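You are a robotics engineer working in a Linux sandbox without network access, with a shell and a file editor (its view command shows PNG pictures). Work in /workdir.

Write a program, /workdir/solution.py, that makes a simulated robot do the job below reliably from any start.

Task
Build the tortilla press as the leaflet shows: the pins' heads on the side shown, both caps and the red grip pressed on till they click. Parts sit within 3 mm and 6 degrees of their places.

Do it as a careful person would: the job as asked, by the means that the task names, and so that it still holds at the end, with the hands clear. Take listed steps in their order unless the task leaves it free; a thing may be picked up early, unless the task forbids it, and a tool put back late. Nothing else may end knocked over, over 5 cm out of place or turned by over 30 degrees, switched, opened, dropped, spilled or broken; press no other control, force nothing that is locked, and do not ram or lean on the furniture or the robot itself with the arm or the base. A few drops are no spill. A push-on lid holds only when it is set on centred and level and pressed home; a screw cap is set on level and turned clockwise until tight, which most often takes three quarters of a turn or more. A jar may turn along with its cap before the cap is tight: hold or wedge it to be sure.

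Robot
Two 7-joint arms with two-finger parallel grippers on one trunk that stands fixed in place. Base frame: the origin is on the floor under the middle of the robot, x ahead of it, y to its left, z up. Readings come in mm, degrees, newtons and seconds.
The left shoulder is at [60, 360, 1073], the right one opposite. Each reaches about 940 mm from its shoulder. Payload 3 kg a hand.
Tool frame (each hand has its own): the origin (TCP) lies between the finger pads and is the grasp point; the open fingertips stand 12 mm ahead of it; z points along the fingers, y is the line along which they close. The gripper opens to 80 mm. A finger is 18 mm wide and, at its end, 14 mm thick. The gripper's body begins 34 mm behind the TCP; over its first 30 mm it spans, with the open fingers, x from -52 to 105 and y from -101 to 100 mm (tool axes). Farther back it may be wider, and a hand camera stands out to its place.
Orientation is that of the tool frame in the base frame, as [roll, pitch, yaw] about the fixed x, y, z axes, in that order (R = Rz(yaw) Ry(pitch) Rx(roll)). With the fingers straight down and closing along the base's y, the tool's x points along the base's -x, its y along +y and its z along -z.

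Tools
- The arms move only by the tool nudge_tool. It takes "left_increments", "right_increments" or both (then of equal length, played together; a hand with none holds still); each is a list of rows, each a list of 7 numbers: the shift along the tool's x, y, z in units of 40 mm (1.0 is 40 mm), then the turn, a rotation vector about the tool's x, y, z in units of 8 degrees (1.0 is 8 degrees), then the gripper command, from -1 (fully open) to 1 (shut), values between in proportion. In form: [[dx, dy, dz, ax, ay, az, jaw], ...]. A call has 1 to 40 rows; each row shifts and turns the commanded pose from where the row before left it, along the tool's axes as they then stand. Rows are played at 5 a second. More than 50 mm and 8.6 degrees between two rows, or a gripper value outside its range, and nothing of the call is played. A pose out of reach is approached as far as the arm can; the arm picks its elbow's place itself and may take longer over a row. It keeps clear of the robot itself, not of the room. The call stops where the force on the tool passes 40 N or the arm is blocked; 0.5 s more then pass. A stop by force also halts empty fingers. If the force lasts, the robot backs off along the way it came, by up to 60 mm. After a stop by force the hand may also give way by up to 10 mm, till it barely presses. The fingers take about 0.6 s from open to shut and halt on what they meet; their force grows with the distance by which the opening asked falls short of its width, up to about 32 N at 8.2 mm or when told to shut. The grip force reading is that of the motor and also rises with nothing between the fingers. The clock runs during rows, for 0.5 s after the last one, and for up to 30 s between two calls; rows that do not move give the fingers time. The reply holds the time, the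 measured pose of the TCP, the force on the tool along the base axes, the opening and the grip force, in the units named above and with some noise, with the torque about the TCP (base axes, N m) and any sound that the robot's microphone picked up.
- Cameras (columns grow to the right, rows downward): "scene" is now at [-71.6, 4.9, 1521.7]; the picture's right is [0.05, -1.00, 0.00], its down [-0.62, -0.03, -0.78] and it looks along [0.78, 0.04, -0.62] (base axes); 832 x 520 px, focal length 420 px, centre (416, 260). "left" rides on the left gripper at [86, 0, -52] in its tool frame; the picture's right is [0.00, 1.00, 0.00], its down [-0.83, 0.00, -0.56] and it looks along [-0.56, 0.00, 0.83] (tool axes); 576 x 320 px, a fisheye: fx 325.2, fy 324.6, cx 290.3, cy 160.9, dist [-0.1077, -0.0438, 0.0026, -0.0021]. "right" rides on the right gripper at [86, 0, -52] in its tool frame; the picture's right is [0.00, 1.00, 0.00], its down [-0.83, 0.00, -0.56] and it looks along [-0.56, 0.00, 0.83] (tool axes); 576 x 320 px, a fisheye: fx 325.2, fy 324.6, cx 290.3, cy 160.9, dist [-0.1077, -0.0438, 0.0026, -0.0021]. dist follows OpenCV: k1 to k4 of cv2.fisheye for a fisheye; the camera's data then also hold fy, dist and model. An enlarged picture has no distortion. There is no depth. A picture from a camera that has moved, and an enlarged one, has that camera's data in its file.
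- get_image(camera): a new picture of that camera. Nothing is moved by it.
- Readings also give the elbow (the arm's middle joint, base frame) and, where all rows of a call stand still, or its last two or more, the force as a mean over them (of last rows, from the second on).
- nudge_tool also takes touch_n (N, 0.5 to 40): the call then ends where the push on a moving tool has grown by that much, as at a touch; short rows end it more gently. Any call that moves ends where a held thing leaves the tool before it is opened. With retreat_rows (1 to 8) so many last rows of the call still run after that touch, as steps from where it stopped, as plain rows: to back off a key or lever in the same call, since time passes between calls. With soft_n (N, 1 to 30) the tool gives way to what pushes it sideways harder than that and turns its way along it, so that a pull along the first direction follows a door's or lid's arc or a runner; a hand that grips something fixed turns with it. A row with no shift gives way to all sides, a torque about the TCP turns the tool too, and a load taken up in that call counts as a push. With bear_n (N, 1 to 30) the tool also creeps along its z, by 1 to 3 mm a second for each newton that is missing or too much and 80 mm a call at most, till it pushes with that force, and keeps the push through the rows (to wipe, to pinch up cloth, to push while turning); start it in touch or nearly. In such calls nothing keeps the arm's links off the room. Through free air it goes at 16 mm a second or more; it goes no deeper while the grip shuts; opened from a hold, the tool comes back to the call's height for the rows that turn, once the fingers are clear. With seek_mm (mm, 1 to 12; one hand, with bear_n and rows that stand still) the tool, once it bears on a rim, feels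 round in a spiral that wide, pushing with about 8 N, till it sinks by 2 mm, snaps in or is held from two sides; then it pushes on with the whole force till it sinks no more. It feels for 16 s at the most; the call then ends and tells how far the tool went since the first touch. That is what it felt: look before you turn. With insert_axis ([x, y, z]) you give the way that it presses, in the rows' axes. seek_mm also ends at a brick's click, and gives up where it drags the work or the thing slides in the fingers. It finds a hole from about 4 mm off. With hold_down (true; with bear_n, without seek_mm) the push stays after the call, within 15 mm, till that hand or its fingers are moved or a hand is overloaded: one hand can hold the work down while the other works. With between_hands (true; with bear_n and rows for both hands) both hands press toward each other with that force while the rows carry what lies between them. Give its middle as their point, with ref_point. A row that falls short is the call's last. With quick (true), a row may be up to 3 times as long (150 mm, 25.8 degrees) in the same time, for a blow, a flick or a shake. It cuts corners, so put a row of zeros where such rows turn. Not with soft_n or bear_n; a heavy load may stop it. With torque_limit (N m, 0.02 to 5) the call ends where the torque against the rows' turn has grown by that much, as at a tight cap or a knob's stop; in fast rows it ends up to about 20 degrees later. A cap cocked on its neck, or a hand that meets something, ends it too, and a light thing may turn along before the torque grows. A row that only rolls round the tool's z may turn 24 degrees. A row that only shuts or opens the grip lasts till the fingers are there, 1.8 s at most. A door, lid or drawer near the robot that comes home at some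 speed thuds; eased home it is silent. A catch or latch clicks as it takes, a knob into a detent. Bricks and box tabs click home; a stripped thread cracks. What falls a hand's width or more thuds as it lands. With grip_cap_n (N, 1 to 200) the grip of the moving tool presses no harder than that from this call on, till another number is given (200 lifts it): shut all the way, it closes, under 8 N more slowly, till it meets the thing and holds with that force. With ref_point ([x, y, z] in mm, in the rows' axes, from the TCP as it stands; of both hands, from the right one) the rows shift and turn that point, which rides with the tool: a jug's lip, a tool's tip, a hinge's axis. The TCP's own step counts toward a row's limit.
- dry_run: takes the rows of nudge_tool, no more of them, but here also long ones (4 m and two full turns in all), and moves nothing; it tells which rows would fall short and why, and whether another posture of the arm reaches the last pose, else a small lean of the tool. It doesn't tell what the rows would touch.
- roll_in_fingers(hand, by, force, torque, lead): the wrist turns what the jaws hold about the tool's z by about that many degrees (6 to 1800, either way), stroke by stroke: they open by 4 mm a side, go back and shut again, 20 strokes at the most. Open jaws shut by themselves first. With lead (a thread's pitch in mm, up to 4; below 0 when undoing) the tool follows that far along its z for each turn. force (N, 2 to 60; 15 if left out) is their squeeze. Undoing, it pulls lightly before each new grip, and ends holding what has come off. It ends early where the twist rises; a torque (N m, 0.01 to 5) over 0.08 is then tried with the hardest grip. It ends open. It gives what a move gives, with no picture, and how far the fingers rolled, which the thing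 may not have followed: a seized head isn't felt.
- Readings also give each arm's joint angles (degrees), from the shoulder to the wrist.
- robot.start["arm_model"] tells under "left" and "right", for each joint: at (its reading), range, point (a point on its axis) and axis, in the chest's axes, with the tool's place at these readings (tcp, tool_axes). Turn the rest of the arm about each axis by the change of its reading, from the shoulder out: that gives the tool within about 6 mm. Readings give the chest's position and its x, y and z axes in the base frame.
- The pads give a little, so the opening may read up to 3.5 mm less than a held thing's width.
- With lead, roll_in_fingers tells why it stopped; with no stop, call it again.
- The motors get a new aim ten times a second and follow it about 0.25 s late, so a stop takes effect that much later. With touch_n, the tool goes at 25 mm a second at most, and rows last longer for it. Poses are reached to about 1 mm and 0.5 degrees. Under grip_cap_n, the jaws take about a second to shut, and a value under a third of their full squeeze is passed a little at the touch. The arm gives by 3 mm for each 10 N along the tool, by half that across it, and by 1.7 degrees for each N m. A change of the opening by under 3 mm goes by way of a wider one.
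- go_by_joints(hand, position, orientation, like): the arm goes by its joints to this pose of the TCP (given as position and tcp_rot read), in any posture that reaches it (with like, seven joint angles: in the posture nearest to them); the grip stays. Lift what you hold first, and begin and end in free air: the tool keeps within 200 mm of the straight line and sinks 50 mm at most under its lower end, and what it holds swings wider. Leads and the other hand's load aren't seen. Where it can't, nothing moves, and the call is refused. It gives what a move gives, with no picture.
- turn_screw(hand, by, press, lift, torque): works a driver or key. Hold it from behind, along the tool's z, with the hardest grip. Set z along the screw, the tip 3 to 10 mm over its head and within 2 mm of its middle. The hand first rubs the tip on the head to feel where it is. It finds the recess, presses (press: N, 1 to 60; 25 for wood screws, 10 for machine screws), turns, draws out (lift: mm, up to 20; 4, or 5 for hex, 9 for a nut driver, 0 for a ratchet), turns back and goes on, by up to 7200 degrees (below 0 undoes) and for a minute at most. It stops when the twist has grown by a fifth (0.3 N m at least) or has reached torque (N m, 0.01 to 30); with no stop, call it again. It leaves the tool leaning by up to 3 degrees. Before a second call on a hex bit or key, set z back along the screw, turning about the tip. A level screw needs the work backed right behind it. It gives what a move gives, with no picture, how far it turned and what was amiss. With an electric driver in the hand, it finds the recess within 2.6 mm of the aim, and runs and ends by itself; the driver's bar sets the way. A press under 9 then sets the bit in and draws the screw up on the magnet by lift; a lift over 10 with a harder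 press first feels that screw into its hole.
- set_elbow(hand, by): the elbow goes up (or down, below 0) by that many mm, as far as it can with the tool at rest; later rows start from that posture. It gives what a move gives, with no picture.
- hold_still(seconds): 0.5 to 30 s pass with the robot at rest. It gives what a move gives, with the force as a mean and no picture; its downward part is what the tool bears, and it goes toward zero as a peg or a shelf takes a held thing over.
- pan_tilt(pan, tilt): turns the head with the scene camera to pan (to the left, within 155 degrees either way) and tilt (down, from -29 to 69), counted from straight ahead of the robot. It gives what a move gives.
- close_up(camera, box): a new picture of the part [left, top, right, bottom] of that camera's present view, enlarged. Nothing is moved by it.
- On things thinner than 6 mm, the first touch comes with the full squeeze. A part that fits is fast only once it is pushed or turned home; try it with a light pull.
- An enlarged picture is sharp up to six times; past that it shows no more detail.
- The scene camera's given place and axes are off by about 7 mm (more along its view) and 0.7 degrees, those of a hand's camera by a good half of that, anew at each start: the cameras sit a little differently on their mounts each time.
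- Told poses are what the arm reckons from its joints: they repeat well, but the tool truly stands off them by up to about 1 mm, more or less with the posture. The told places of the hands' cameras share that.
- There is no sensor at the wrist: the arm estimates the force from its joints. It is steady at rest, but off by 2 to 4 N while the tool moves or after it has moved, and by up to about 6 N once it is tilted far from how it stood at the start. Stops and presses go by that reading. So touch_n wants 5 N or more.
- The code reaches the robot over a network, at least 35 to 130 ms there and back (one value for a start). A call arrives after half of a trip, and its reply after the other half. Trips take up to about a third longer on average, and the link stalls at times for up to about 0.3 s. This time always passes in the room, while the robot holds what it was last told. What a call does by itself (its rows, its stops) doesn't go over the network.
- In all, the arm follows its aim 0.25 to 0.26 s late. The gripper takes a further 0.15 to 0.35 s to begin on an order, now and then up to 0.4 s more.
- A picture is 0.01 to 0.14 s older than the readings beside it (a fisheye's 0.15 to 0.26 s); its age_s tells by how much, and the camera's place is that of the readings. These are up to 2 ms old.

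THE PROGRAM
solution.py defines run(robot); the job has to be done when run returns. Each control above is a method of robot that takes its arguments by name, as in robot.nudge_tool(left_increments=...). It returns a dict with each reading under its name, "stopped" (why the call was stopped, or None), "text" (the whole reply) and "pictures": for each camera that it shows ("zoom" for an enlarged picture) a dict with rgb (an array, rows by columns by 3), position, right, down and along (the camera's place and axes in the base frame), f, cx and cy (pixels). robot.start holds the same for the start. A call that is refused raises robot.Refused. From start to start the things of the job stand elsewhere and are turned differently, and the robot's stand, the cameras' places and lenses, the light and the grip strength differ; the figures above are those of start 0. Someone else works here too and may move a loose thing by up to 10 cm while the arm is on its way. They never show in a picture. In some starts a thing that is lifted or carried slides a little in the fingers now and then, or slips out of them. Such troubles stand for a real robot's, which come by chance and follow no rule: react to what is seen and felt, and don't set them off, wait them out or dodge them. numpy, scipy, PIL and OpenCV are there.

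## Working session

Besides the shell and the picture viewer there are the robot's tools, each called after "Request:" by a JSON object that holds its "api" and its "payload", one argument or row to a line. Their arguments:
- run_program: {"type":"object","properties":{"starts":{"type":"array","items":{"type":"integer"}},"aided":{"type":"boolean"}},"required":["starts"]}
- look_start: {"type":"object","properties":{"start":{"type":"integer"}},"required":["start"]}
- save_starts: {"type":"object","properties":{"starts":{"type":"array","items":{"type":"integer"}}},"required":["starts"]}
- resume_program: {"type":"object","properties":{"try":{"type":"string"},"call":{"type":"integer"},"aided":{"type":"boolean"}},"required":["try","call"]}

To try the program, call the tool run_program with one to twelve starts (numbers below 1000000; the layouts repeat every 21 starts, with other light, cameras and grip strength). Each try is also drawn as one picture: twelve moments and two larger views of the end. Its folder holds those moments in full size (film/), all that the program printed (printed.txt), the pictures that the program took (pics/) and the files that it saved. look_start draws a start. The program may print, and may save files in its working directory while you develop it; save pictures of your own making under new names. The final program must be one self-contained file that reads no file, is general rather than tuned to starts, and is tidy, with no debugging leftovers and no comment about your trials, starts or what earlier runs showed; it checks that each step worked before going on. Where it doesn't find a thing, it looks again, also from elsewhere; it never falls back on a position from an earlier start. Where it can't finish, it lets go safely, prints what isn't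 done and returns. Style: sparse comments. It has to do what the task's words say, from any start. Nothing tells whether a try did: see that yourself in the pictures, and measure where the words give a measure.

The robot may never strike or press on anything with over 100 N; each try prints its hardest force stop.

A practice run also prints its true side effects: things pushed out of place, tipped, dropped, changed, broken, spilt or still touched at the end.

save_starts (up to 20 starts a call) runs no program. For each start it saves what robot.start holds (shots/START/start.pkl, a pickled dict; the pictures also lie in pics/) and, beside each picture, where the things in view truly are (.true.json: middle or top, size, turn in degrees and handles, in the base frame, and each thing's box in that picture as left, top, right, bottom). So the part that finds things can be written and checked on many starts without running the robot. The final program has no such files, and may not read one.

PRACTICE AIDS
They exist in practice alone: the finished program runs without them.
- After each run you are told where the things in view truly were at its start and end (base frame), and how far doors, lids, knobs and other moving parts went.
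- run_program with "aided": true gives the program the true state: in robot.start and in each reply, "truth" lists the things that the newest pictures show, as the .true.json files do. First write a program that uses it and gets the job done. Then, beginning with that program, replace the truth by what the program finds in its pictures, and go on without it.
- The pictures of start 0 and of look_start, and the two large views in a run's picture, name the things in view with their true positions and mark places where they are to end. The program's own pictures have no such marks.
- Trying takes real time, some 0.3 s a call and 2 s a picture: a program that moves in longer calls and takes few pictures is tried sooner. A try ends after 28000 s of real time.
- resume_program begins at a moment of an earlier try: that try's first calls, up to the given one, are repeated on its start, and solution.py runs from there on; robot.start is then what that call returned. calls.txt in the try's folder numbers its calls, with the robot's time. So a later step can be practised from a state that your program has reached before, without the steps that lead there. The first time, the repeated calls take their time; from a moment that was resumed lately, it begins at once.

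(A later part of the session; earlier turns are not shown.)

```bash
cd /workdir; cat src/b_vision.py; cat src/c_room.py
```

```text
# ---------------------------------------------------------------- pictures

# Mean and spread of log(red / green) and log(green / blue), against the grey of the room.
COLOURS = {'brown': (0.37, 0.25, 0.10, 0.13), 'beech': (0.19, 0.32, 0.08, 0.11), 'teal': (-0.60, -0.02, 0.25, 0.12),
           'red': (0.88, 0.12, 0.25, 0.15), 'brass': (0.20, 0.80, 0.12, 0.28), 'steel': (0.01, 0.0, 0.08, 0.10)}


def logs(rgb):
    return np.log(rgb.astype(np.float32) + 8)


def chroma(rgb):
    return -np.diff(logs(rgb), axis=-1)


def grey_of(rgb):
    tones = chroma(rgb[::3, ::3])[(rgb[::3, ::3].min(-1) > 50) & (rgb[::3, ::3].max(-1) < 245)]
    grey = np.median(tones, 0)
    for reach in (0.2, 0.1, 0.06):
        grey = np.median(tones[norm(tones - grey, axis=1) < reach], 0)
    return grey


def likeness(tones, colour):
    model = np.array(COLOURS[colour], np.float32)
    return np.exp(-0.5 * (((tones - model[:2]) / model[2:]) ** 2).sum(-1))


def edge_maps(rgb):
    """Edge strength from 0 to 1 for each of eight directions of the normal."""
    image = cv2.GaussianBlur(np.log(rgb.astype(np.float32) + 25), (0, 0), 0.7)
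    gx, gy = (cv2.Sobel(image, cv2.CV_32F, *d, scale=1 / 8) for d in ((1, 0), (0, 1)))
    xx, xy, yy = (gx * gx).sum(-1), (gx * gy).sum(-1), (gy * gy).sum(-1)
    maps = []
    for a in np.arange(8) * np.pi / 8:
        across = np.cos(a) ** 2 * xx + np.sin(2 * a) * xy + np.sin(a) ** 2 * yy
        strength = np.maximum(across - 4 * (xx + yy - across), 0)
        maps.append((strength / (strength + 0.045 ** 2)).astype(np.float32))
    return maps


class Shot:
    """A picture without distortion, and the pose of its camera."""

    def __init__(self, rgb, f, centre, pose, grey, screen=()):
        self.rgb, self.f, self.centre, self.pose, self.grey = rgb, f, np.array(centre), pose, grey
        self.screen = list(screen)
        self.size = np.array(rgb.shape[1::-1])
        self.smooth = cv2.GaussianBlur(rgb.astype(np.float32) / 100, (0, 0), 0.9)

    def project(self, points):
        q = (points - self.pose[:3, 3]) @ self.pose[:3, :3]
        return self.centre + self.f * q[..., :2] / np.maximum(q[..., 2:], 5)

    def inside(self, pixels, border=4):
        return ((pixels > border) & (pixels < self.size - 1 - border)).all(-1)

    def scale(self, points):
        return self.f / max(np.median((points - self.pose[:3, 3]) @ self.pose[:3, 2]), 20)

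    def sample(self, image, pixels):
        return cv2.remap(image, pixels.astype(np.float32), None, cv2.INTER_LINEAR, borderMode=cv2.BORDER_REPLICATE)

    def from_above(self, image, xs, ys, z):
        return self.sample(image, self.project(grid(xs, ys, [z])).reshape(len(xs), len(ys), 2))

    def hidden(self, points, cover):
        rays, hit = unit(self.pose[:3, 3] - points), np.zeros(len(points), bool)
        for shape, T in cover:
            near = ~hit & (norm(np.cross(apply(T, shape.centre) - points, rays), axis=1) < shape.radius)
            if near.any():
                p, r = apply(inv(T), points[near]), rays[near] @ T[:3, :3]
                hit[near] = np.any([s.blocks(p, r) for s in shape.solids], 0)
        return hit

    def edges(self, shape, T, cover=(), most=900):
        """The edge points of a shape that this picture should show, their normals in it, and their weights."""
        rays = unit(apply(inv(T), self.pose[:3, 3]) - shape.points)
        a, b = (shape.face1 * rays).sum(1), (shape.face2 * rays).sum(1)
        outline = (a > 0) != (b > 0)
        shown = outline | ((shape.sharp | shape.drawn) & (np.minimum(a, b) > 0.12))
        index = np.flatnonzero(shown & self.inside(self.project(apply(T, shape.points))))
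        sizes = np.bincount(shape.feature[index])
        # Small features get more than their share of the points: they tell one end from the other.
        share = 1.3 * most / np.sqrt(sizes[shape.feature[index]]) / max(np.sqrt(sizes).sum(), 1)
        index = index[np.diff(np.cumsum(np.minimum(share, 1)).astype(int), prepend=0) > 0]
        if len(shape.skin):
            index = index[~self.hidden(apply(T, shape.points[index]), [(shape, T), *self.screen, *cover])]
        points = apply(T, shape.points[index])
        along = unit(self.project(points + 0.01 * shape.tangents[index] @ T[:3, :3].T) - self.project(points))
        return shape.points[index], along[:, ::-1] * [1, -1], np.where(outline | shape.drawn, 1, 0.4)[index]

    def steps(self, pixels, normals, reach):
        """Offsets and heights of the five strongest changes along each normal."""
        k = np.arange(-reach - 2, reach + 3)
        line = pixels[:, None] + k[:, None] * normals[:, None]
        sideways = (normals[:, ::-1] * [1, -1])[:, None]
        profile = np.mean([self.sample(self.smooth, line + o * sideways) for o in (-2, -1, 0, 1, 2)], 0)
        change = norm(profile[:, 2:] - profile[:, :-2], axis=-1)
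        a, b, c = change[:, :-2], change[:, 1:-1], change[:, 2:]
        heights = np.where((b > a) & (b >= c), b, 0)
        offsets = k[2:-2] + 0.5 * (a - c) / np.minimum(a - 2 * b + c, -1e-6)
        best = np.argsort(-heights, 1)[:, :5]
        return np.take_along_axis(offsets, best, 1), np.take_along_axis(heights, best, 1)


class Matcher:
    """Scores many poses of a shape against the edges and colours in a part of a picture."""

    def __init__(self, shot, shape, around, reach, step):
        self.shot, self.shape = shot, shape
        pixels = shot.project(around + grid(*[[-1, 1]] * 3) * (reach + shape.radius))
        self.origin = np.clip(pixels.min(0), 0, shot.size - 16).astype(int)
        end = np.clip(pixels.max(0), self.origin + 16, shot.size).astype(int)
        crop = shot.rgb[self.origin[1]:end[1], self.origin[0]:end[0]]
        zoom = min(1, 2.2 / (step * shot.scale(around[None])))
        self.size = np.maximum(np.round((end - self.origin) * zoom), 8).astype(int)
        self.zoom = self.size / (end - self.origin)
        small = cv2.resize(crop, tuple(map(int, self.size)), interpolation=cv2.INTER_AREA)
        maps = [(m + cv2.dilate(m, np.ones((3, 3)))) / 2 for m in edge_maps(small)]
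        maps += [likeness(chroma(small) - shot.grey, colour) for colour in shape.inner]
        self.maps = np.pad(maps, ((0, 0), (1, 1), (1, 1)), constant_values=0.25)

    def lookup(self, layers, points, shifts):
        R, shot = self.shot.pose[:3, :3], self.shot
        q = ((points - shot.pose[:3, 3]) @ R).astype(np.float32) + (shifts @ R).astype(np.float32)[:, None]
        scale = shot.f / np.maximum(q[..., 2], 5)
        u, v = (np.clip((q[..., i] * scale + shot.centre[i] - self.origin[i] + 0.5) * self.zoom[i] + 1,
                        0, self.size[i] + 1).astype(int) for i in (0, 1))
        return self.maps[layers, v, u]

    def scores(self, T, shifts, cover=()):
        shot, shape = self.shot, self.shape
        points, normals, weights = shot.edges(shape, T, cover, 160)
        if len(points) < 12:
            return np.zeros(len(shifts))
        layers = np.round(np.arctan2(normals[:, 1], normals[:, 0]) * 8 / np.pi).astype(int) % 8
        score = self.lookup(layers, apply(T, points), shifts) @ weights / weights.sum()
        tints = []
        for layer, (colour, cloud) in enumerate(shape.inner.items(), 8):
            rays = unit(apply(inv(T), shot.pose[:3, 3]) - cloud)
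            covered = np.any([s.blocks(cloud, rays) & (s.colour != colour) for s in shape.solids], 0)
            cloud = apply(T, cloud[~covered])
            cloud = cloud[~shot.hidden(cloud, shot.screen + list(cover)) & shot.inside(shot.project(cloud))]
            if len(cloud) > 5:
                tints.append(self.lookup(layer, thinned(cloud, 30), shifts).mean(1))
        return score * (0.4 + 0.6 * np.minimum(np.mean(tints, 0) / 0.6, 1)) if tints else score


def search(shot, shape, guesses, shifts, step, cover=lambda T: (), keep=3):
    """The best few distinct poses among the guesses, each tried at all shifts."""
    matcher = Matcher(shot, shape, apply(guesses[0], shape.centre), abs(shifts).max(), step)
    found = []
    for T in guesses:
        scores = matcher.scores(T, shifts, cover(T))
        found.append((scores.max(), shifted(T, shifts[scores.argmax()])))
    best = []
    for score, T in sorted(found, key=lambda f: -f[0]):
        if len(best) < keep and all(np.max(np.divide(apart(T, B), (4 * step, 20))) > 1 for _, B in best):
            best.append((score, T))
    return best


def fit(shots, shape, T, sigmas, reach, axes=np.eye(3), prior=None, pivot=None, cover=lambda T: ()):
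    """Pulls a pose onto the edges in the pictures; gives it with the share of its edges that are found.

    sigmas tell how far it may shift along and turn about the axes from the prior pose.
    """
    prior = T if prior is None else prior
    pivot = prior[:3, 3] if pivot is None else pivot
    both = np.kron(np.eye(2), axes)
    stiffness = both @ np.diag(np.array(sigmas, float) ** -2) @ both.T
    scales = [shot.scale(apply(T, shape.corners)) for shot in shots]
    support = 0
    for width in np.geomspace(max(reach, 0.8 / max(scales)), 0.8 / max(scales), 6):
        seen = []
        for shot, scale in zip(shots, scales):
            points, normals, weights = shot.edges(shape, T, cover(T))
            if len(points) >= 12:
                pixels, blur = shot.project(apply(T, points)), max(0.8, width * scale)
                steps = shot.steps(pixels, normals, int(np.clip(2.5 * blur, 3, 60)))
                seen.append((shot, points, normals, weights, pixels, blur, max(1.3, 0.3 * scale), *steps))
        if not seen:
            return T, 0
        for _ in range(3):
            carried = T @ inv(prior)
            hub = apply(carried, pivot)
            H, g, hits, total = stiffness.copy(), -stiffness @ np.r_[hub - pivot, turn_of(carried)], 0, 0
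            for shot, points, normals, weights, pixels, blur, tolerance, offsets, heights in seen:
                world, R = apply(T, points), shot.pose[:3, :3]
                now = shot.project(world)
                errors = offsets - ((now - pixels) * normals).sum(1)[:, None]
                merits = np.clip(heights / 0.2, 0, 1) * (heights > 0.03) * np.exp(-0.5 * (errors / blur) ** 2)
                error, merit = errors[np.arange(len(now)), merits.argmax(1)], merits.max(1)
                slope = np.c_[normals * shot.f, -((now - shot.centre) * normals).sum(1)] @ R.T
                slope /= ((world - shot.pose[:3, 3]) @ R[:, 2])[:, None]
                J = np.c_[slope, np.radians(np.cross(world - hub, slope))]
                w = 0.3 * merit * weights / blur ** 2
                H, g = H + J.T @ (J * w[:, None]), g + J.T @ (w * error)
                hits += weights @ (np.clip(heights / 0.1, 0, 1) * (heights > 0.03) * (abs(errors) < tolerance)).max(1)
                total += weights.sum()
            move = np.linalg.solve(H, g)
            T, support = shifted(turned(T, move[3:], hub), move[:3]), hits / total
    return T, support


# ---------------------------------------------------------------- the counter and what lies on it

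COUNTER_HEIGHT, COUNTER_DEPTH = 915, 480
TINTS = {'base': 'brown', 'plate': 'brown', 'block': 'teal', 'lever': 'beech', 'grip': 'red', 'rest': 'beech',
         'cap': 'brass', 'pin': 'steel'}
PIN_SLOTS = [frame((0, y, 14.7)) for y in (-28, 28)]


def stances(kind):
    """The ways in which a part can lie on a level face; the usual one comes first."""
    usual = frame((0, 0, SHAPES[kind].height))
    return {'pin': [frame((0, 0, 7.4), rot(Y * 4))],
            'cap': [usual, frame((0, 0, 10), rot(Y * 90)), frame((0, 0, 10), rot(Y * -90))],
            'block': [usual, frame((0, 0, 20), rot(Y * 90)), frame((0, 0, 28), rot(X * 90))],
            'lever': [usual, frame((0, 0, 16), rot(X * 90))]}.get(kind, [usual])


def camera_pose(picture):
    axes = Rotation.from_matrix(np.c_[picture['right'], picture['down'], picture['along']]).as_matrix()
    return frame(picture['position'], axes)


class Room:
    """What is known of the counter and the things on it."""

    def __init__(self):
        kinds = ['leaflet', 'base', 'plate', 'block', 'lever', 'grip', 'rest', 'cap', 'cap', 'pin', 'pin']
        self.things = [Thing(kind) for kind in kinds]
        self.leaflet, self.base, self.plate, self.block, self.lever, self.grip, self.rest = self.things[:7]
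        self.top, self.front, self.right = COUNTER_HEIGHT, None, None
        self.misses = []

    def known(self, *but):
        return [t for t in self.things if t.local is not None and t not in but]

    def others(self, thing):
        return [t for t in self.known(thing) if t.carrier is not thing]

    def floor_at(self, x, y):
        """The height of what lies under a point: the counter, the base or the plate on it."""
        slabs = [t for t in (self.base, self.plate) if t.local is not None
                 and t.shape.solids[0].distance(apply(inv(t.pose), [[x, y, t.pose[2, 3] + 10]]))[0] < 0]
        return max([self.top] + [t.pose[2, 3] + t.shape.solids[0].hi[2] for t in slabs])

    def cover(self, thing, riders_only=False):
        """What may hide a thing, for any pose that it is tried in."""
        def shapes(T):
            return [(t.shape, T @ t.local if t.carrier is thing else t.pose) for t in self.known(thing)
                    if t.carrier is thing or not riders_only]
        return shapes

    def find_counter(self, shot):
        """The front edge is the long line that has the widest blank stretch behind it; it ends at the right corner."""
        xs, ys = np.arange(330, 1000, 2.0), np.arange(550, -800, -2.0)
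        strength = cv2.dilate(edge_maps(shot.from_above(shot.rgb, xs, ys, self.top))[4], np.ones((3, 1)))
        rows, columns = np.indices(strength.shape, np.float32)
        sheared = np.array([shot.sample(strength, np.dstack([columns, rows + slope * ys / 2]))
                            for slope in np.linspace(-0.06, 0.06, 31)])
        lines = np.percentile(sheared[..., ys > -300], 25, axis=2)
        marked = np.r_[np.flatnonzero(lines.max(0) > 0.25), len(xs)]
        if len(marked) < 2 or np.diff(marked).max() < 100:
            raise Setback('the edge of the counter is not in view')
        last = marked[np.diff(marked).argmax()]
        near = slice(max(last - 5, 0), last + 1)
        slope, row = np.unravel_index(sheared[:, near][..., ys > -300].mean(2).argmax(), lines[:, near].shape)
        line = sheared[slope, near][row]
        self.front, self.right = xs[near][row], ys[np.where(ys > -200, 0, line - 0.2).cumsum().argmax()]

    def settle(self, shot, thing, T, reach, slack=1.0):
        """Fits the pose of a thing that lies on something; slack is how well its height is known."""
        tilt = 2.5 if thing.kind == 'pin' else 0.3
        return fit([shot], thing.shape, T, (10, 10, slack, tilt, tilt, 5), reach, cover=self.cover(thing))

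    def match(self, shot, thing, guess, reach, turn, slack=1.0):
        """The best pose near a guess, and a merit from 0 to 1."""
        shape = thing.shape
        step = max(min(shape.radius / 9, 4.5) * (1 if reach > 12 else 0.6), 1.5 / shot.scale(guess[None, :3, 3]))
        yaws = spread(turn, min(np.degrees(1.3 * step / shape.radius), 8))
        shifts = grid(spread(reach, step), spread(reach, step), [0])
        found = search(shot, shape, [turned(guess, Z * a) for a in yaws], shifts, step,
                       self.cover(thing, turn > 20))
        best = guess, 0
        for score, T in found:
            if score > 0.8 * found[0][0]:
                T, support = self.settle(shot, thing, T, step, slack)
                best = max(best, (T, np.sqrt(score * support)), key=lambda b: b[1])
        return best

    def spots(self, shot, thing, z, count=4):
        """Where the picture has the colour of a thing, apart from the things that are accounted for."""
        free = np.ones(shot.rgb.shape[:2], np.float32)
        for other in self.others(thing):
            for solid in other.shape.solids:
                outline = cv2.convexHull(shot.project(apply(other.pose, solid.edges[:, 0])).astype(np.int32))
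                if solid.colour in (None, TINTS[thing.kind]) or thing.kind == 'pin':
                    cv2.fillConvexPoly(free, outline, 0)
        xs, ys = self.front + np.arange(0, COUNTER_DEPTH, 2.0), self.right + np.arange(0, 1300, 2.0)
        view = shot.from_above(shot.rgb, xs, ys, z)
        heat = likeness(chroma(view) - shot.grey, TINTS[thing.kind])
        heat *= shot.from_above(cv2.erode(free, np.ones((7, 7)), borderValue=0), xs, ys, z)
        edgy = np.max(edge_maps(view), 0)
        heat *= edgy if thing.kind == 'pin' else np.minimum(cv2.GaussianBlur(edgy, (0, 0), 12) * 25, 1)
        heat = cv2.GaussianBlur(heat, (0, 0), thing.shape.radius / 5, borderType=cv2.BORDER_CONSTANT)
        for _ in range(count):
            i, j = np.unravel_index(heat.argmax(), heat.shape)
            yield xs[i], ys[j]
            cv2.circle(heat, (int(j), int(i)), int(thing.shape.radius / 2.5 + 4), 0, -1)

    def is_free(self, thing, T):
        if apply(T, thing.shape.centre)[0] > self.front + COUNTER_DEPTH:
            return False
        return all(t.shape.distance(apply(inv(t.pose) @ T, thing.shape.skin)).min() > -7
                   and norm(t.pose[:3, 3] - T[:3, 3]) > 8 for t in self.others(thing))

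    def guesses(self, shot, thing):
        """Poses to start from when a thing could be anywhere, each with how far to shift and turn it."""
        if thing.kind == 'leaflet':
            for y in range(0, 800, 160):
                yield level(self.front + 285, y, self.top), 90, 4
            return
        if thing.kind == 'pin' and self.rest.local is not None:
            for slot in PIN_SLOTS:
                yield self.rest.pose @ slot, 6, 4
        for stance in stances(thing.kind):
            height = apply(stance, thing.shape.centre)[2] if thing.shape.radius < 100 else 25
            for x, y in self.spots(shot, thing, self.top + height):
                yield level(x, y, self.top) @ stance, 0.35 * thing.shape.radius + 9, 180
        if thing.kind in ('cap', 'pin', 'block', 'grip'):
            for slab, stance in itertools.product((self.plate, self.base), stances(thing.kind)):
                if slab.local is not None:
                    z = slab.pose[2, 3] + slab.shape.solids[0].hi[2]
                    for x, y in self.spots(shot, thing, z + stance[2, 3]):
                        if abs(self.floor_at(x, y) - z) < 1:
                            yield level(x, y, z) @ stance, 0.35 * thing.shape.radius + 9, 180

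    def find(self, shot, thing, slack, close=False):
        """Looks for a thing all over a picture; from afar, not where a closer look has missed it twice."""
        best, before = (None, 0.45), thing.local
        misses = np.reshape([p for kind, p in self.misses if kind == thing.kind and not close], (-1, 3))
        thing.local = None
        if thing is self.rest and not any(t.kind == 'pin' for t in self.known()):
            thing.shape = SHAPES['full rest']
        for guess, reach, turn in self.guesses(shot, thing):
            T, merit = self.match(shot, thing, guess, reach, turn, slack)
            if merit > best[1] and self.is_free(thing, T) and (norm(misses - T[:3, 3], axis=1) < 10).sum() < 2:
                best = T, merit
            if best[1] > (0.55 if thing.kind == 'pin' else 0.68):
                break
        thing.shape = SHAPES[thing.kind]
        thing.local = before if best[0] is None and thing in (self.base, self.leaflet) else best[0]
        return best[0] is not None

    def survey(self, shot, slack=2.0):
        """Confirms where the loose things were, and looks all over the counter for those that are not there."""
        loose = [t for t in self.things if t.carrier is None]
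        lost = [t for t in loose if t.local is None]
        for thing in [t for t in loose if t not in lost]:
            T, merit = self.match(shot, thing, thing.pose, 8, 3, slack)
            if merit < 0.52 or sum(k == thing.kind and norm(p - T[:3, 3]) < 10 for k, p in self.misses) > 1:
                lost.append(thing)
            elif apart(T, thing.pose)[0] > 4:
                thing.pose = T
        for thing in lost:
            if thing not in (self.base, self.leaflet):
                thing.local = None
        for thing in sorted(lost, key=self.things.index):
            self.find(shot, thing, slack)

    def register(self, shot, seen):
        """The error in the pose of the scene camera, from where its picture puts the base and where that truly is."""
        T, support = fit([shot], self.base.shape, seen, (6, 6, 9, 0.6, 0.6, 0.6), 2, shot.pose[:3, :3],
                         self.base.pose, shot.pose[:3, 3], self.cover(self.base))
        return inv(shot.pose) @ self.base.pose @ inv(T) @ shot.pose
```

```bash
cd /workdir; cat src/d_arm.py
```

```text
# ---------------------------------------------------------------- the arms and cameras

MOUNT = frame((86.1, 0, -51.6), Rotation.from_matrix([[0, -0.827, -0.5622], [1, 0, 0], [0, -0.5622, 0.827]]).as_matrix())
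DOWN = np.diag([1.0, -1, -1])


def hull_points(x0, x1, y0, y1, z0, z1, step, padding):
    points = grid(*[np.linspace(a, b, int(np.ceil((b - a) / step)) + 1) for a, b in ((x0, x1), (y0, y1), (z0, z1))])
    points = points[((points == points.min(0)) | (points == points.max(0))).any(1)]
    return np.c_[points, np.full(len(points), padding)]


# Boxes round the hand in the tool frame, each with a spacing for points on it and the room that these are to keep.
HAND_BOXES = [(-22, 22, -101, 101, -60, -34, 9, 2), (-32, 32, -101, 101, -100, -60, 16, 4),
              (-52, -30, -17, 17, -90, -34, 9, 2), (74, 111, -14, 14, -85, -48, 9, 4),
              (32, 74, -9, 9, -110, -68, 12, 3), (-50, 50, -50, 50, -280, -100, 30, 8)]
FINGER_BOXES = [(-9, 9, 0, 14, -6, 9, 4, 0.7), (-6, 6, 0, 13, 11, 12, 4, 0.7),
                (-10, 10, 10, 21, -14, -13, 5, 1), (-10, 10, 13, 27, -33, -21, 6, 1)]
PALM, FINGER = (np.vstack([hull_points(*box) for box in boxes]) for boxes in (HAND_BOXES, FINGER_BOXES))
HAND, KNUCKLE = (Shape([Solid(rect(*box[:4]), 2, *box[4:6]) for box in HAND_BOXES[:n]], step=50) for n in (6, 1))


def hand_points(opening):
    finger = FINGER + [0, opening / 2, 0, 0]
    return np.vstack([PALM, finger, finger * [1, -1, 1, 1]])


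def pointing(heading, tilt=0, lean=0):
    """Fingers down with the camera toward a heading; tilt lowers the camera, lean turns about the heading."""
    return rot(Z * heading) @ rot(X * lean) @ rot(Y * tilt) @ DOWN


HEAD_POSES = [(7, 36), (0, 40), (13, 33)]
PARKING = {1: frame((400, 480, 1270), pointing(180)), -1: frame((400, -275, 1270), pointing(180))}


class Arm:
    """One arm: its readings, its kinematics and its camera."""

    def __init__(self, side, start):
        self.side, self.sign = side, 1 if side == 'left' else -1
        model, chest = start['arm_model'][side], frame(start['chest position'], np.array(start['chest axes']).T)
        self.zero, self.limits = np.array(model['at']), np.array(model['range'])
        self.hubs, self.axes = apply(chest, model['point']), unit(np.array(model['axis']) @ chest[:3, :3].T)
        self.tool = chest @ frame(model['tcp'], Rotation.from_matrix(np.array(model['tool_axes']).T).as_matrix())
        self.roll_sense = np.sign(self.axes[6] @ self.tool[:3, 2])
        self.lens = start['pictures'][side]
        self.mount, self.grey = MOUNT, grey_of(self.lens['rgb'])
        self.asked, self.load, self.width = 80, None, None
        self.read(start)

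    def read(self, reply):
        def value(name):
            return np.array(reply[f'{self.side}_{name}'], float)
        self.pose = frame(value('position'), Rotation.from_euler('xyz', value('tcp_rot'), degrees=True).as_matrix())
        self.joints, self.force = value('joint angles'), value('contact_force')
        self.opening = float(value('gripper_width'))

    def forward(self, joints):
        turns = rot(self.axes * (joints - self.zero)[:, None])
        R, p, axes, hubs = np.eye(3), np.zeros(3), np.zeros((7, 3)), np.zeros((7, 3))
        for i in range(7):
            axes[i], hubs[i] = R @ self.axes[i], R @ self.hubs[i] + p
            R = R @ turns[i]
            p = hubs[i] - R @ self.hubs[i]
        return frame(p, R) @ self.tool, axes, hubs

    def posture(self, goal):
        """Joint angles for a pose with the elbow up, and the place of the wrist; None if it is out of easy reach."""
        out = goal[:3, 3] - self.hubs[0]
        if norm(out) > 920:
            return None
        joints = np.array([-self.sign * np.degrees(np.arctan2(out[1], out[0])), 25, 0, 80, 0, 90, 0])
        joints[6] = self.roll_sense * turn_of(inv(self.forward(joints)[0]) @ goal)[2]
        for _ in range(16):
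            T, axes, hubs = self.forward(joints)
            error = np.r_[goal[:3, 3] - T[:3, 3], 200 * np.radians(turn_of(goal @ inv(T))), -np.radians(joints[2]) * 50]
            if norm(error) < 1:
                joints[6] = wrap(joints[6] - self.limits[6].mean()) + self.limits[6].mean()
                spare = np.minimum(joints - self.limits[:, 0], self.limits[:, 1] - joints)
                return (joints, hubs[4]) if spare.min() > 9 and joints[3] > 36 else None
            J = np.vstack([np.cross(axes, T[:3, 3] - hubs).T, 200 * axes.T, 50 * np.eye(7)[2]])
            step = np.degrees(np.linalg.solve(J.T @ J + 20 * np.eye(7), J.T @ error))
            joints = joints + step * min(1, 25 / abs(step).max())
            joints[3] = max(joints[3], 30)
        return None

    def leg(self, start, end, stride, pitch=7.0):
        """Poses along a straight line; a long roll goes the way round that the wrist allows."""
        tip = swing(start[:3, 2], end[:3, 2])
        roll = turn_of(start[:3, :3].T @ rot(-tip) @ end[:3, :3])[2]
        if abs(roll) > 20 and (b := self.posture(end)):
            a = self.posture(start) if apart(start, self.pose)[1] > 5 else None
            wanted = self.roll_sense * (b[0][6] - (a[0] if a else self.joints)[6])
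            roll = wanted + wrap(roll - wanted)
        shift = end[:3, 3] - start[:3, 3]
        n = int(max(1, np.ceil(max(norm(shift) / stride, np.hypot(norm(tip), roll) / pitch))))
        shares = np.cumsum([0.4] + [1] * n + [0.4]) / (n + 0.8) if n > 2 else np.arange(1, n + 1) / n
        return [frame(start[:3, 3] + s * shift, rot(s * tip) @ start[:3, :3] @ rot(Z * s * roll)) for s in shares]

    def rows(self, poses):
        steps = [inv(a) @ b for a, b in zip([self.pose] + poses, poses)]
        return [[*map(float, s[:3, 3] / 40), *map(float, turn_of(s) / 8), 1 - self.asked / 40] for s in steps]

    def box(self, points):
        """The part of the fisheye picture that holds these points."""
        lens, q = self.lens, apply(inv(self.pose @ self.mount), points)
        angle = np.minimum(np.arctan2(norm(q[:, :2], axis=1), q[:, 2]), 1.1)
        radius = angle * (1 + sum(k * angle ** (2 * i + 2) for i, k in enumerate(lens['dist'])))
        pixels = unit(q[:, :2]) * radius[:, None] * [lens['f'], lens['fy']] + [lens['cx'], lens['cy']]
        size = np.array(lens['rgb'].shape[1::-1])
        lo, hi = np.clip(pixels.min(0) - 6, 0, size), np.clip(pixels.max(0) + 6, 0, size)
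        half = np.minimum(max((hi - lo).max(), 90), size) / 2
        middle = np.clip((lo + hi) / 2, half, size - half)
        return [int(v) for v in np.r_[middle - half, middle + half]]


class Body:
    """The calls to the robot."""

    def __init__(self, robot):
        self.robot = robot
        self.left, self.right = self.arms = [Arm(side, robot.start) for side in ('left', 'right')]
        self.scene, self.scene_error, self.clicks = robot.start['pictures']['scene'], np.eye(4), 0

    def other(self, arm):
        return self.left if arm is self.right else self.right

    def call(self, name, **arguments):
        try:
            reply = getattr(self.robot, name)(**arguments)
        except self.robot.Refused as refusal:
            raise Setback(f'{name} was refused: {refusal}') from None
        if 'left_position' in reply:
            for arm in self.arms:
                arm.read(reply)
        heard = reply['text'].partition('heard:')[2].partition('\n')[0]
        self.clicks += ('snap' in heard or 'click' in heard) - ('pop' in heard)
        return reply

    def play(self, paths, pause=0, **options):
        """Plays a path for each arm given; tells why it was stopped, if it was."""
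        length = max(map(len, paths.values())) + pause
        rows = {arm: arm.rows(path + (path[-1:] or [arm.pose]) * (length - len(path))) for arm, path in paths.items()}
        for first in range(0, length, 40):
            chunk = {f'{arm.side}_increments': rows[arm][first:first + 40] for arm in rows}
            if stopped := self.call('nudge_tool', **chunk, **options)['stopped']:
                return stopped
        return None

    def follow(self, arm, path):
        stopped = self.play({arm: path}, 1)
        distance, angle = apart(arm.pose, path[-1])
        if stopped or distance > 12 or angle > 4:
            raise Setback(f'the {arm.side} hand did not get to its place ({stopped})')

    def go(self, arm, goal, stride=25):
        self.follow(arm, arm.leg(arm.pose, goal, stride))

    def trim(self, arm, goal, within=0.6):
        for _ in range(3):
            if np.all(np.array(apart(arm.pose, goal)) < (within, 0.7 * within)):
                break
            self.go(arm, goal, 10)

    def feel(self, arm, goal, force=8, stride=5):
        """Goes straight toward a pose and stops at a touch; tells whether it touched."""
        return bool(self.play({arm: arm.leg(arm.pose, goal, stride)}, touch_n=force))

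    def raise_elbow(self, arm):
        if found := arm.posture(arm.pose):
            sunk = (arm.forward(found[0])[2] - arm.forward(arm.joints)[2])[3, 2]
            if sunk > 60:
                self.call('set_elbow', hand=arm.side, by=float(sunk))

    def set_jaws(self, arm, opening):
        arm.asked = float(opening)
        self.play({arm: []}, 3)

    def shut(self, arm):
        """Closes the fingers gently, then squeezes."""
        arm.asked = 0.0
        self.play({arm: []}, 1, grip_cap_n=12)
        self.play({arm: []}, 3, grip_cap_n=200)

    def zoom(self, camera, box):
        return self.call('close_up', camera=camera, box=box)['pictures']['zoom']

    def shoot(self, arm, points):
        picture = self.zoom(arm.side, arm.box(points))
        return Shot(picture['rgb'], picture['f'], (picture['cx'] - 0.5, picture['cy'] - 0.5), arm.pose @ arm.mount,
                    arm.grey, [(finger_shape(arm.opening), arm.pose), (KNUCKLE, arm.pose)])

    def shoot_scene(self, points):
        whole, size = self.scene, np.array(self.scene['rgb'].shape[1::-1])
        q = apply(inv(camera_pose(whole) @ self.scene_error), points)
        pixels = whole['f'] * q[:, :2] / q[:, 2:] + [whole['cx'], whole['cy']]
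        half = size * np.clip(((np.ptp(pixels, axis=0) + 8) / size).max(), 1 / 6, 1) / 2
        middle = np.clip((pixels.min(0) + pixels.max(0)) / 2, half, size - half)
        picture = self.zoom('scene', [int(v) for v in np.r_[middle - half, middle + half]])
        hands = [(shape, arm.pose) for arm in self.arms for shape in (HAND, finger_shape(arm.opening))]
        return Shot(picture['rgb'], picture['f'], (picture['cx'] - 0.5, picture['cy'] - 0.5),
                    camera_pose(picture) @ self.scene_error, grey_of(whole['rgb']), hands)

    def calibrate(self, arm):
        """Finds how the camera sits on the hand from where it sees the finger pads."""
        best = 0
        for opening in (80, 68, 56):
            if opening != arm.asked:
                self.set_jaws(arm, opening)
            fingers = finger_shape(arm.opening)
            shot = self.shoot(arm, apply(arm.pose, grid([-14, 14], [-1, 1], [-6, 12]) * [1, arm.opening / 2 + 22, 1]))
            shot.pose, shot.screen = MOUNT, []
            (_, T), = search(shot, fingers, [np.eye(4)], grid(*[spread(11, 1)] * 3), 1)
            T, support = fit([shot], fingers, T, (4, 4, 4, 0.4, 0.3, 0.4), 1, prior=np.eye(4))
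            if support > best:
                best, arm.mount = support, inv(T) @ MOUNT
            if best > 0.75:
                break

    def panorama(self, ahead):
        """The scene picture with enlarged tiles set in along the counter."""
        self.scene = whole = self.call('get_image', camera='scene')['pictures']['scene']
        height, width = whole['rgb'].shape[:2]
        rgb = cv2.resize(whole['rgb'], None, fx=3, fy=3, interpolation=cv2.INTER_CUBIC).astype(np.float32)
        f, centre, pose = 3 * whole['f'], 3 * np.array([whole['cx'], whole['cy']]) - 0.5, camera_pose(whole)
        for left, y in ((24, 650), (264, 100), (504, -400)):
            q = apply(inv(pose), [ahead, y, COUNTER_HEIGHT + 20])
            top = int(np.clip(whole['cy'] + whole['f'] * q[1] / q[2] - 85, 0, height - 170))
            tile = self.zoom('scene', [left, top, left + 272, top + 170])
            scale = f / tile['f']
            warp = np.c_[scale * np.eye(2), centre - scale * (np.array([tile['cx'], tile['cy']]) - 0.5)]
            fade = np.pad(np.ones(np.array(tile['rgb'].shape[:2]) - 40, np.float32), 20, 'linear_ramp')
            fade, tile = (cv2.warpAffine(image, warp, (3 * width, 3 * height)) for image in (fade, tile['rgb']))
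            gain = np.median((rgb[fade > 0.99][::9] + 1) / (tile[fade > 0.99][::9] + 1.0), 0)
            rgb += fade[..., None] * (tile * gain.astype(np.float32) - rgb)
        return Shot(np.clip(rgb, 0, 255).astype(np.uint8), f, centre, pose @ self.scene_error, grey_of(whole['rgb']))
```

```bash
cd /workdir; cat src/e_plan.py
```

```text
# ---------------------------------------------------------------- choosing grasps and ways

# Where a part may be held: the point, the axis that the fingers close along (None: any across a round part),
# the width, and how far ahead of the TCP the point may lie.
DEEP, ANY = (2, 3.5, 5, 6.5), (2, 4, 6.5, 9, 11)
HOLDS = {
    'plate': [((7, 0, 30.5), Y, 32, DEEP)],
    'block': [((0, 0, 0), Y, 56, ANY), ((0, 0, 0), X, 40, ANY), ((0, 0, 0), Z, 30, ANY)],
    'lever': [((-5, 0, 0), Y, 32, ANY), ((-35, 0, 0), Y, 32, ANY), ((30, 0, 0), Y, 32, ANY), ((0, 0, 0), Z, 22, ANY)],
    'grip': [((-5, 0, 0), None, 28, DEEP)],
    'cap': [((-3, 0, 0), None, 22, DEEP)],
    'pin': [((-42, 0, 0), None, 22, DEEP), ((-39.5, 0, 0), X, 18, (17, 18))],
}
# In the leaflet's order: where each part belongs on the base, the way that it goes in, and from how far.
SEATS = {
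    'plate': (frame((-17.9, 0, 32.6)), -Z, 86),
    'low pin': (level(-109.2, -2.7, 62.6, 90), Y, 84),
    'low cap': (level(-109.2, 43.6, 62.3, -90), -Y, 18),
    'block': (frame((53.8, 0, 67.8)), -Z, 20),
    'lever': (frame((-10.8, 0, 94)), -Z, 34),
    'high pin': (level(105.2, -2.7, 94, 90), Y, 84),
    'high cap': (level(105.2, 43.6, 93.7, -90), -Y, 18),
    'grip': (frame((-152.3, 0, 94)), X, 35),
}
UNDER = {'block': 'plate', 'grip': 'lever'}
BASE_PLAY = (1.5, 1.5, 0.6, 0.1, 0.1, 0.3)
FLIPS = {'block': [rot(Z * 180), rot(X * 180), rot(Y * 180)], 'lever': [rot(X * 180)]}


def backed(T, distance):
    return T @ frame((0, 0, -distance))


class Grasp:
    def __init__(self, tool, thing, width):
        self.tool, self.width = tool, width
        self.held = inv(tool) @ thing.pose
        self.opening = min(width + (11 if thing.kind == 'pin' else 16), 80)
        self.back = 140 if thing.shape.radius > 100 else 75


class Planner:
    def __init__(self, room):
        self.room = room

    def gap(self, points, ignore=()):
        """The least room left between padded points and the counter, the walls and the things."""
        room, p, padding = self.room, points[:, :3], points[:, 3]
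        free = np.minimum(np.maximum(p[:, 2] - room.top, room.front - 10 - p[:, 0]), room.front + 495 - p[:, 0])
        free = np.minimum(free, np.maximum(p[:, 1] - (room.right - 52), room.front - 220 - p[:, 0]))
        for thing in room.known(*ignore):
            T = thing.pose
            near = norm(p - apply(T, thing.shape.centre), axis=1) < thing.shape.radius + 40
            if near.any():
                distance = thing.shape.distance(apply(inv(T), p[near])) - (10 if thing is room.leaflet else 0)
                free[near] = np.minimum(free[near], distance)
        return (free - padding).min()

    def hand_gap(self, tool, opening, load=None, ignore=()):
        points = hand_points(opening)
        if load is not None:
            points = np.vstack([points, np.c_[apply(load.local, load.shape.skin), np.zeros(len(load.shape.skin))]])
        return self.gap(np.c_[apply(tool, points[:, :3]), points[:, 3]], [load, *ignore])

    def reaches(self, arm, *poses):
        """Whether the arm gets to these poses, clear of the other arm's corner and of what stands to the right."""
        for T in poses:
            found = arm.sign * T[1, 3] > arm.sign * PARKING[-arm.sign][1, 3] + 100 and arm.posture(T)
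            if not found or (found[1][1] < self.room.right + 40 and found[1][0] > self.room.front - 300):
                return False
        return True

    def fits(self, arm, tool, openings, ignore=()):
        return self.reaches(arm, tool) and all(self.hand_gap(tool, o, ignore=ignore) > 0 for o in openings)

    def viewpoint(self, arm, point, distance):
        for tilt, heading in itertools.product((0, 12, 24), (180, 150, 210, 120, 240)):
            R = pointing(heading, tilt)
            tool = frame(point - R @ apply(MOUNT, Z * distance), R)
            if self.reaches(arm, tool) and self.hand_gap(tool, 80) > 25:
                return tool
        return None

    def grasps(self, thing):
        """Ways to take a thing as it lies, the plainest first; each comes as a list of ever shallower grasps."""
        T, options = thing.pose, []
        liked = {'pin': 12, 'cap': 12}.get(thing.kind, 0)
        for rank, (point, axis, width, rises) in enumerate(HOLDS[thing.kind]):
            if axis is not None:
                closings = [T[:3, :3] @ axis] if abs(T[2, :3] @ axis) < 0.3 else []
            elif abs(T[2, 0]) < 0.5:
                closings = [unit(np.cross(Z, T[:3, 0]))]
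            else:
                closings = [T[:3, :3] @ rot(X * a) @ Z for a in (0, 60, 120)]
            for closing, side, tilt, lean in itertools.product(
                    closings, (1, -1), (0, 6, -6, 12, -12, 18, -18, 25, 33, 42),
                    (0, 4, -4, 8, -8) if axis is None else (0,)):
                heading = np.degrees(np.arctan2(-side * closing[0], side * closing[1]))
                facing = rot(Z * heading)[:, 0] @ T[:3, 0] > 0
                cost = 10 * rank + abs(tilt - liked) / 3 + abs(lean) + 5 * facing
                options.append((cost, apply(T, point), width, rises, heading, tilt, lean))
        for _, point, width, rises, heading, tilt, lean in sorted(options, key=lambda o: o[0]):
            yield [Grasp(backed(frame(point, pointing(heading, tilt, lean)), rise), thing, width) for rise in rises]

    def grasp(self, arm, thing, usable):
        """The plainest grasp that is free, in reach and good for what comes next."""
        if norm(thing.pose[:3, 3] - arm.hubs[0]) > 950:
            return None
        for depths in self.grasps(thing):
            if self.reaches(arm, depths[0].tool, backed(depths[-1].tool, 40)):
                free = (g for g in depths
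                        if all(self.hand_gap(backed(g.tool, d), g.opening) > 0 for d in (0, 12, 30, 60)))
                if grasp := next(filter(usable, itertools.islice(free, 2)), None):
                    return grasp
        return None

    def seating(self, arm, thing, held, width, seat, on=None):
        """The pose of the hand when what it holds is home, or None if it can't bring it there."""
        home, way, distance = SEATS[seat]
        base = self.room.base.pose if on is None else on
        home, way = base @ home, base[:3, :3] @ way
        if period := thing.shape.period:
            tool = home @ inv(held)
            sideways = np.cross(Z, home[:3, 0])
            away = np.sign(sideways[0]) if thing.kind != 'grip' else 1
            lean = away * np.degrees(np.arctan2(tool[:3, 2] @ sideways, -tool[2, 2]))
            leans = (0, 10, -10) if thing.kind == 'grip' else (8, 16, 24, 32, 0)
            tools = [turned(tool, home[:3, 0] * away * (a - lean), home[:3, 3]) for a in leans]
        else:
            tools = [home @ frame(R=flip) @ inv(held) for flip in [np.eye(3)] + FLIPS.get(thing.kind, [])]
        if abs(held[1, 0]) > 0.5 and period:
            return None
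        if thing.kind == 'cap' and (tools[0][:3, 0] @ way > 0 or tools[0][:3, 2] @ way < -0.03):
            return None
        spare = 3 if thing.kind == 'pin' else 0
        for tool in tools:
            if (tool[2, 2] < -0.5 and self.fits(arm, shifted(tool, -way * spare), (width, width + 9), [thing])
                    and self.fits(arm, shifted(tool, -way * distance), (width,), [thing])):
                return tool
        return None

    def places(self, thing, near):
        """Free poses for a thing on the counter, those near a point first."""
        room, stance = self.room, stances(thing.kind)[0]
        spots = grid(room.front + np.arange(45, 240, 25), np.arange(-400, 600, 25))
        for x, y in sorted(spots, key=lambda spot: norm(spot - near[:2])):
            for yaw in (0, -45, -90, 45, 90, 135, -135, 180):
                T = level(x, y, room.top, yaw) @ stance
                points = apply(T, thing.shape.skin)
                if points[:, 0].min() > room.front + 22 and points[:, 1].min() > room.right + 30 and all(
                        t.shape.distance(apply(inv(t.pose), points)).min() > 24 for t in room.known(thing)):
                    yield T

    def setting_down(self, arm, thing, held, width, place):
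        """The pose of the hand that leaves a thing in a place, on whichever face is down now; or None."""
        if thing.kind == 'pin':
            place = level(*place[:2, 3], self.room.top + 9.5, yaw_of(place))
        rolls = np.arange(0, 360, thing.shape.period or 360)
        flips = [rot(X * a) for a in rolls] + FLIPS.get(thing.kind, [])
        tools = sorted((place @ frame(R=flip) @ inv(held) for flip in flips), key=lambda T: T[2, 2])
        return next((T for T in tools[:2] if T[2, 2] < -0.8 and self.reaches(arm, backed(T, 50))
                     and self.fits(arm, shifted(T, Z), (width, width + 9), [thing])), None)

    def relay(self, giver, taker, thing, usable):
        """A grasp for one hand, and a place to leave the thing in, from where a hand gets a usable grasp."""
        first, home = self.grasp(giver, thing, bool), thing.pose
        if first is None:
            return None
        middle = np.array([self.room.front + 70, 250 * giver.sign if giver is taker else 0])
        for place in itertools.islice(self.places(thing, middle), 150):
            if self.setting_down(giver, thing, first.held, first.width, place) is not None:
                thing.pose = place
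                second = self.grasp(taker, thing, usable)
                thing.pose = home
                if second:
                    return place
        return None

    def within_reach(self, arm, T):
        inward = unit((arm.hubs[0] - T[:3, 3]) * [1, 1, 0])
        return next((U for U in (shifted(T, inward * d) for d in range(0, 160, 20)) if arm.posture(U)), T)

    def way(self, arm, goal, stride):
        """A straight path to a pose that is near, else one up, across and down, as low as is safe."""
        start, opening = arm.pose, max(arm.opening, arm.asked)

        def gaps(path):
            return (self.hand_gap(T, opening, arm.load) for T in thinned(np.array(path), 24))

        ends = min(gaps([start, goal]))
        if np.all(np.array(apart(start, goal)) < (130, 20)):
            if all(g > min(ends - 1, 8) for g in gaps(arm.leg(start, goal, 6))):
                return arm.leg(start, goal, min(stride, 12))
        for height, detour in itertools.product((60, 90, 125, 160, 200, 250), (0, 90)):
            high = [self.within_reach(arm, shifted(T, Z * max(0, self.room.top + height - T[2, 3]) - X * detour))
                    for T in (start, goal)]
            across = arm.leg(*high, stride)
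            least = min(14, min(gaps(high)) - 1) if height > 160 else 14
            if all(g > least for g in gaps(across)):
                up, down = (arm.leg(a, b, min(stride, 16)) if apart(a, b)[0] > 1 else []
                            for a, b in ((start, high[0]), (high[1], goal)))
                if all(g > min(ends, 0) - 1 for g in gaps([start] + up + down)):
                    return up + across + down
        raise Setback(f'there is no free way for the {arm.side} hand')

    def slide_gap(self, path):
        """The least room that the base keeps from loose things on its way along these poses."""
        room, least = self.room, np.inf
        slab = room.base.shape.solids[0]
        rim = thinned(slab.edges[:, 0], 16)
        for thing in room.known(room.base):
            for T in path:
                if thing.carrier is None and norm(T[:3, 3] - apply(thing.pose, thing.shape.centre)) < thing.shape.radius + 190:
                    least = min(least, slab.distance(apply(inv(T) @ thing.pose, thing.shape.skin)).min(),
                                thing.shape.distance(apply(inv(thing.pose) @ T, rim)).min())
        return least

    def slides(self, yaw, wanted_y):
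        """Free ways to slide the base to the front of the counter at a yaw, the best first."""
        room, start = self.room, self.room.base.pose
        (x, y), now = start[:2, 3], yaw_of(start)
        margin = min(9, self.slide_gap([start]) - 2)

        def line(*stops):
            return [level(*(a[:2] + (b[:2] - a[:2]) * s), start[2, 3], a[2] + (b[2] - a[2]) * s)
                    for a, b in zip(np.array(stops), np.array(stops)[1:])
                    for s in np.linspace(0, 1, int(max(norm(b[:2] - a[:2]) / 9, abs(b[2] - a[2]) / 3.5)) + 2)[1:]]

        short = wrap(yaw - now)
        for end_y in sorted(wanted_y + spread(130, 10), key=lambda v: abs(v - wanted_y - 1)):
            end = room.front + 132, end_y
            if self.slide_gap([level(*end, start[2, 3], yaw)]) < 12:
                continue
            if abs(short) < 25:
                routes = [[(*end, now + short)], [(end[0], y, now + short), (*end, now + short)],
                          [(x, end_y, now + short), (*end, now + short)]]
            else:
                hubs = [(room.front + dx, end_y + dy) for dy in (0, 20, 40, -20, 70) for dx in (118, 100)]
                routes = [[(hub[0], via, now), (*hub, now), (*hub, now + by), (*end, now + by)] for hub in hubs
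                          for via in (hub[1], y) for by in (short, short - 360 * np.sign(short))]
            for route in routes:
                path = line((x, y, now), *route)
                if self.slide_gap(path[::2]) > margin:
                    yield path

    def drag(self, arms, path):
        """The hand and the hold on a pair of posts that take the base farthest along a path, with the hand's poses."""
        base, best = self.room.base, (None, None, [])
        riders = [base] + [t for t in self.room.things if t.carrier is base]
        arms = sorted(arms, key=lambda a: norm(a.hubs[0] - path[len(path) // 2][:3, 3]))
        pairs = sorted([(-109.2, 0, 64), (105.2, 0, 82)], key=lambda p: apply(base.pose, p)[0])
        pairs += [(40, 0, 97)] * (sum(t.kind == 'pin' for t in riders) == 2)
        for tilt, point, heading, arm in itertools.product((0, 18), pairs, (180, 0), arms):
            hold = frame(point, pointing(heading, tilt))
            if self.fits(arm, base.pose @ hold, [80]) and self.fits(arm, backed(base.pose @ hold, 75), [80]):
                count, roll = 0, arm.posture(base.pose @ hold)[0][6]
                for index in [*range(2, len(path) - 1, 3), len(path) - 1]:
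                    tool = path[index] @ hold
                    if not self.fits(arm, tool, [80], riders) or not self.reaches(arm, backed(tool, 50)):
                        break
                    roll, before = arm.posture(tool)[0][6], roll
                    if abs(roll - before) > 90:
                        break
                    count = index + 1
                if count > len(best[2]):
                    best = arm, hold, path[:count]
                if count == len(path):
                    break
        return best
```

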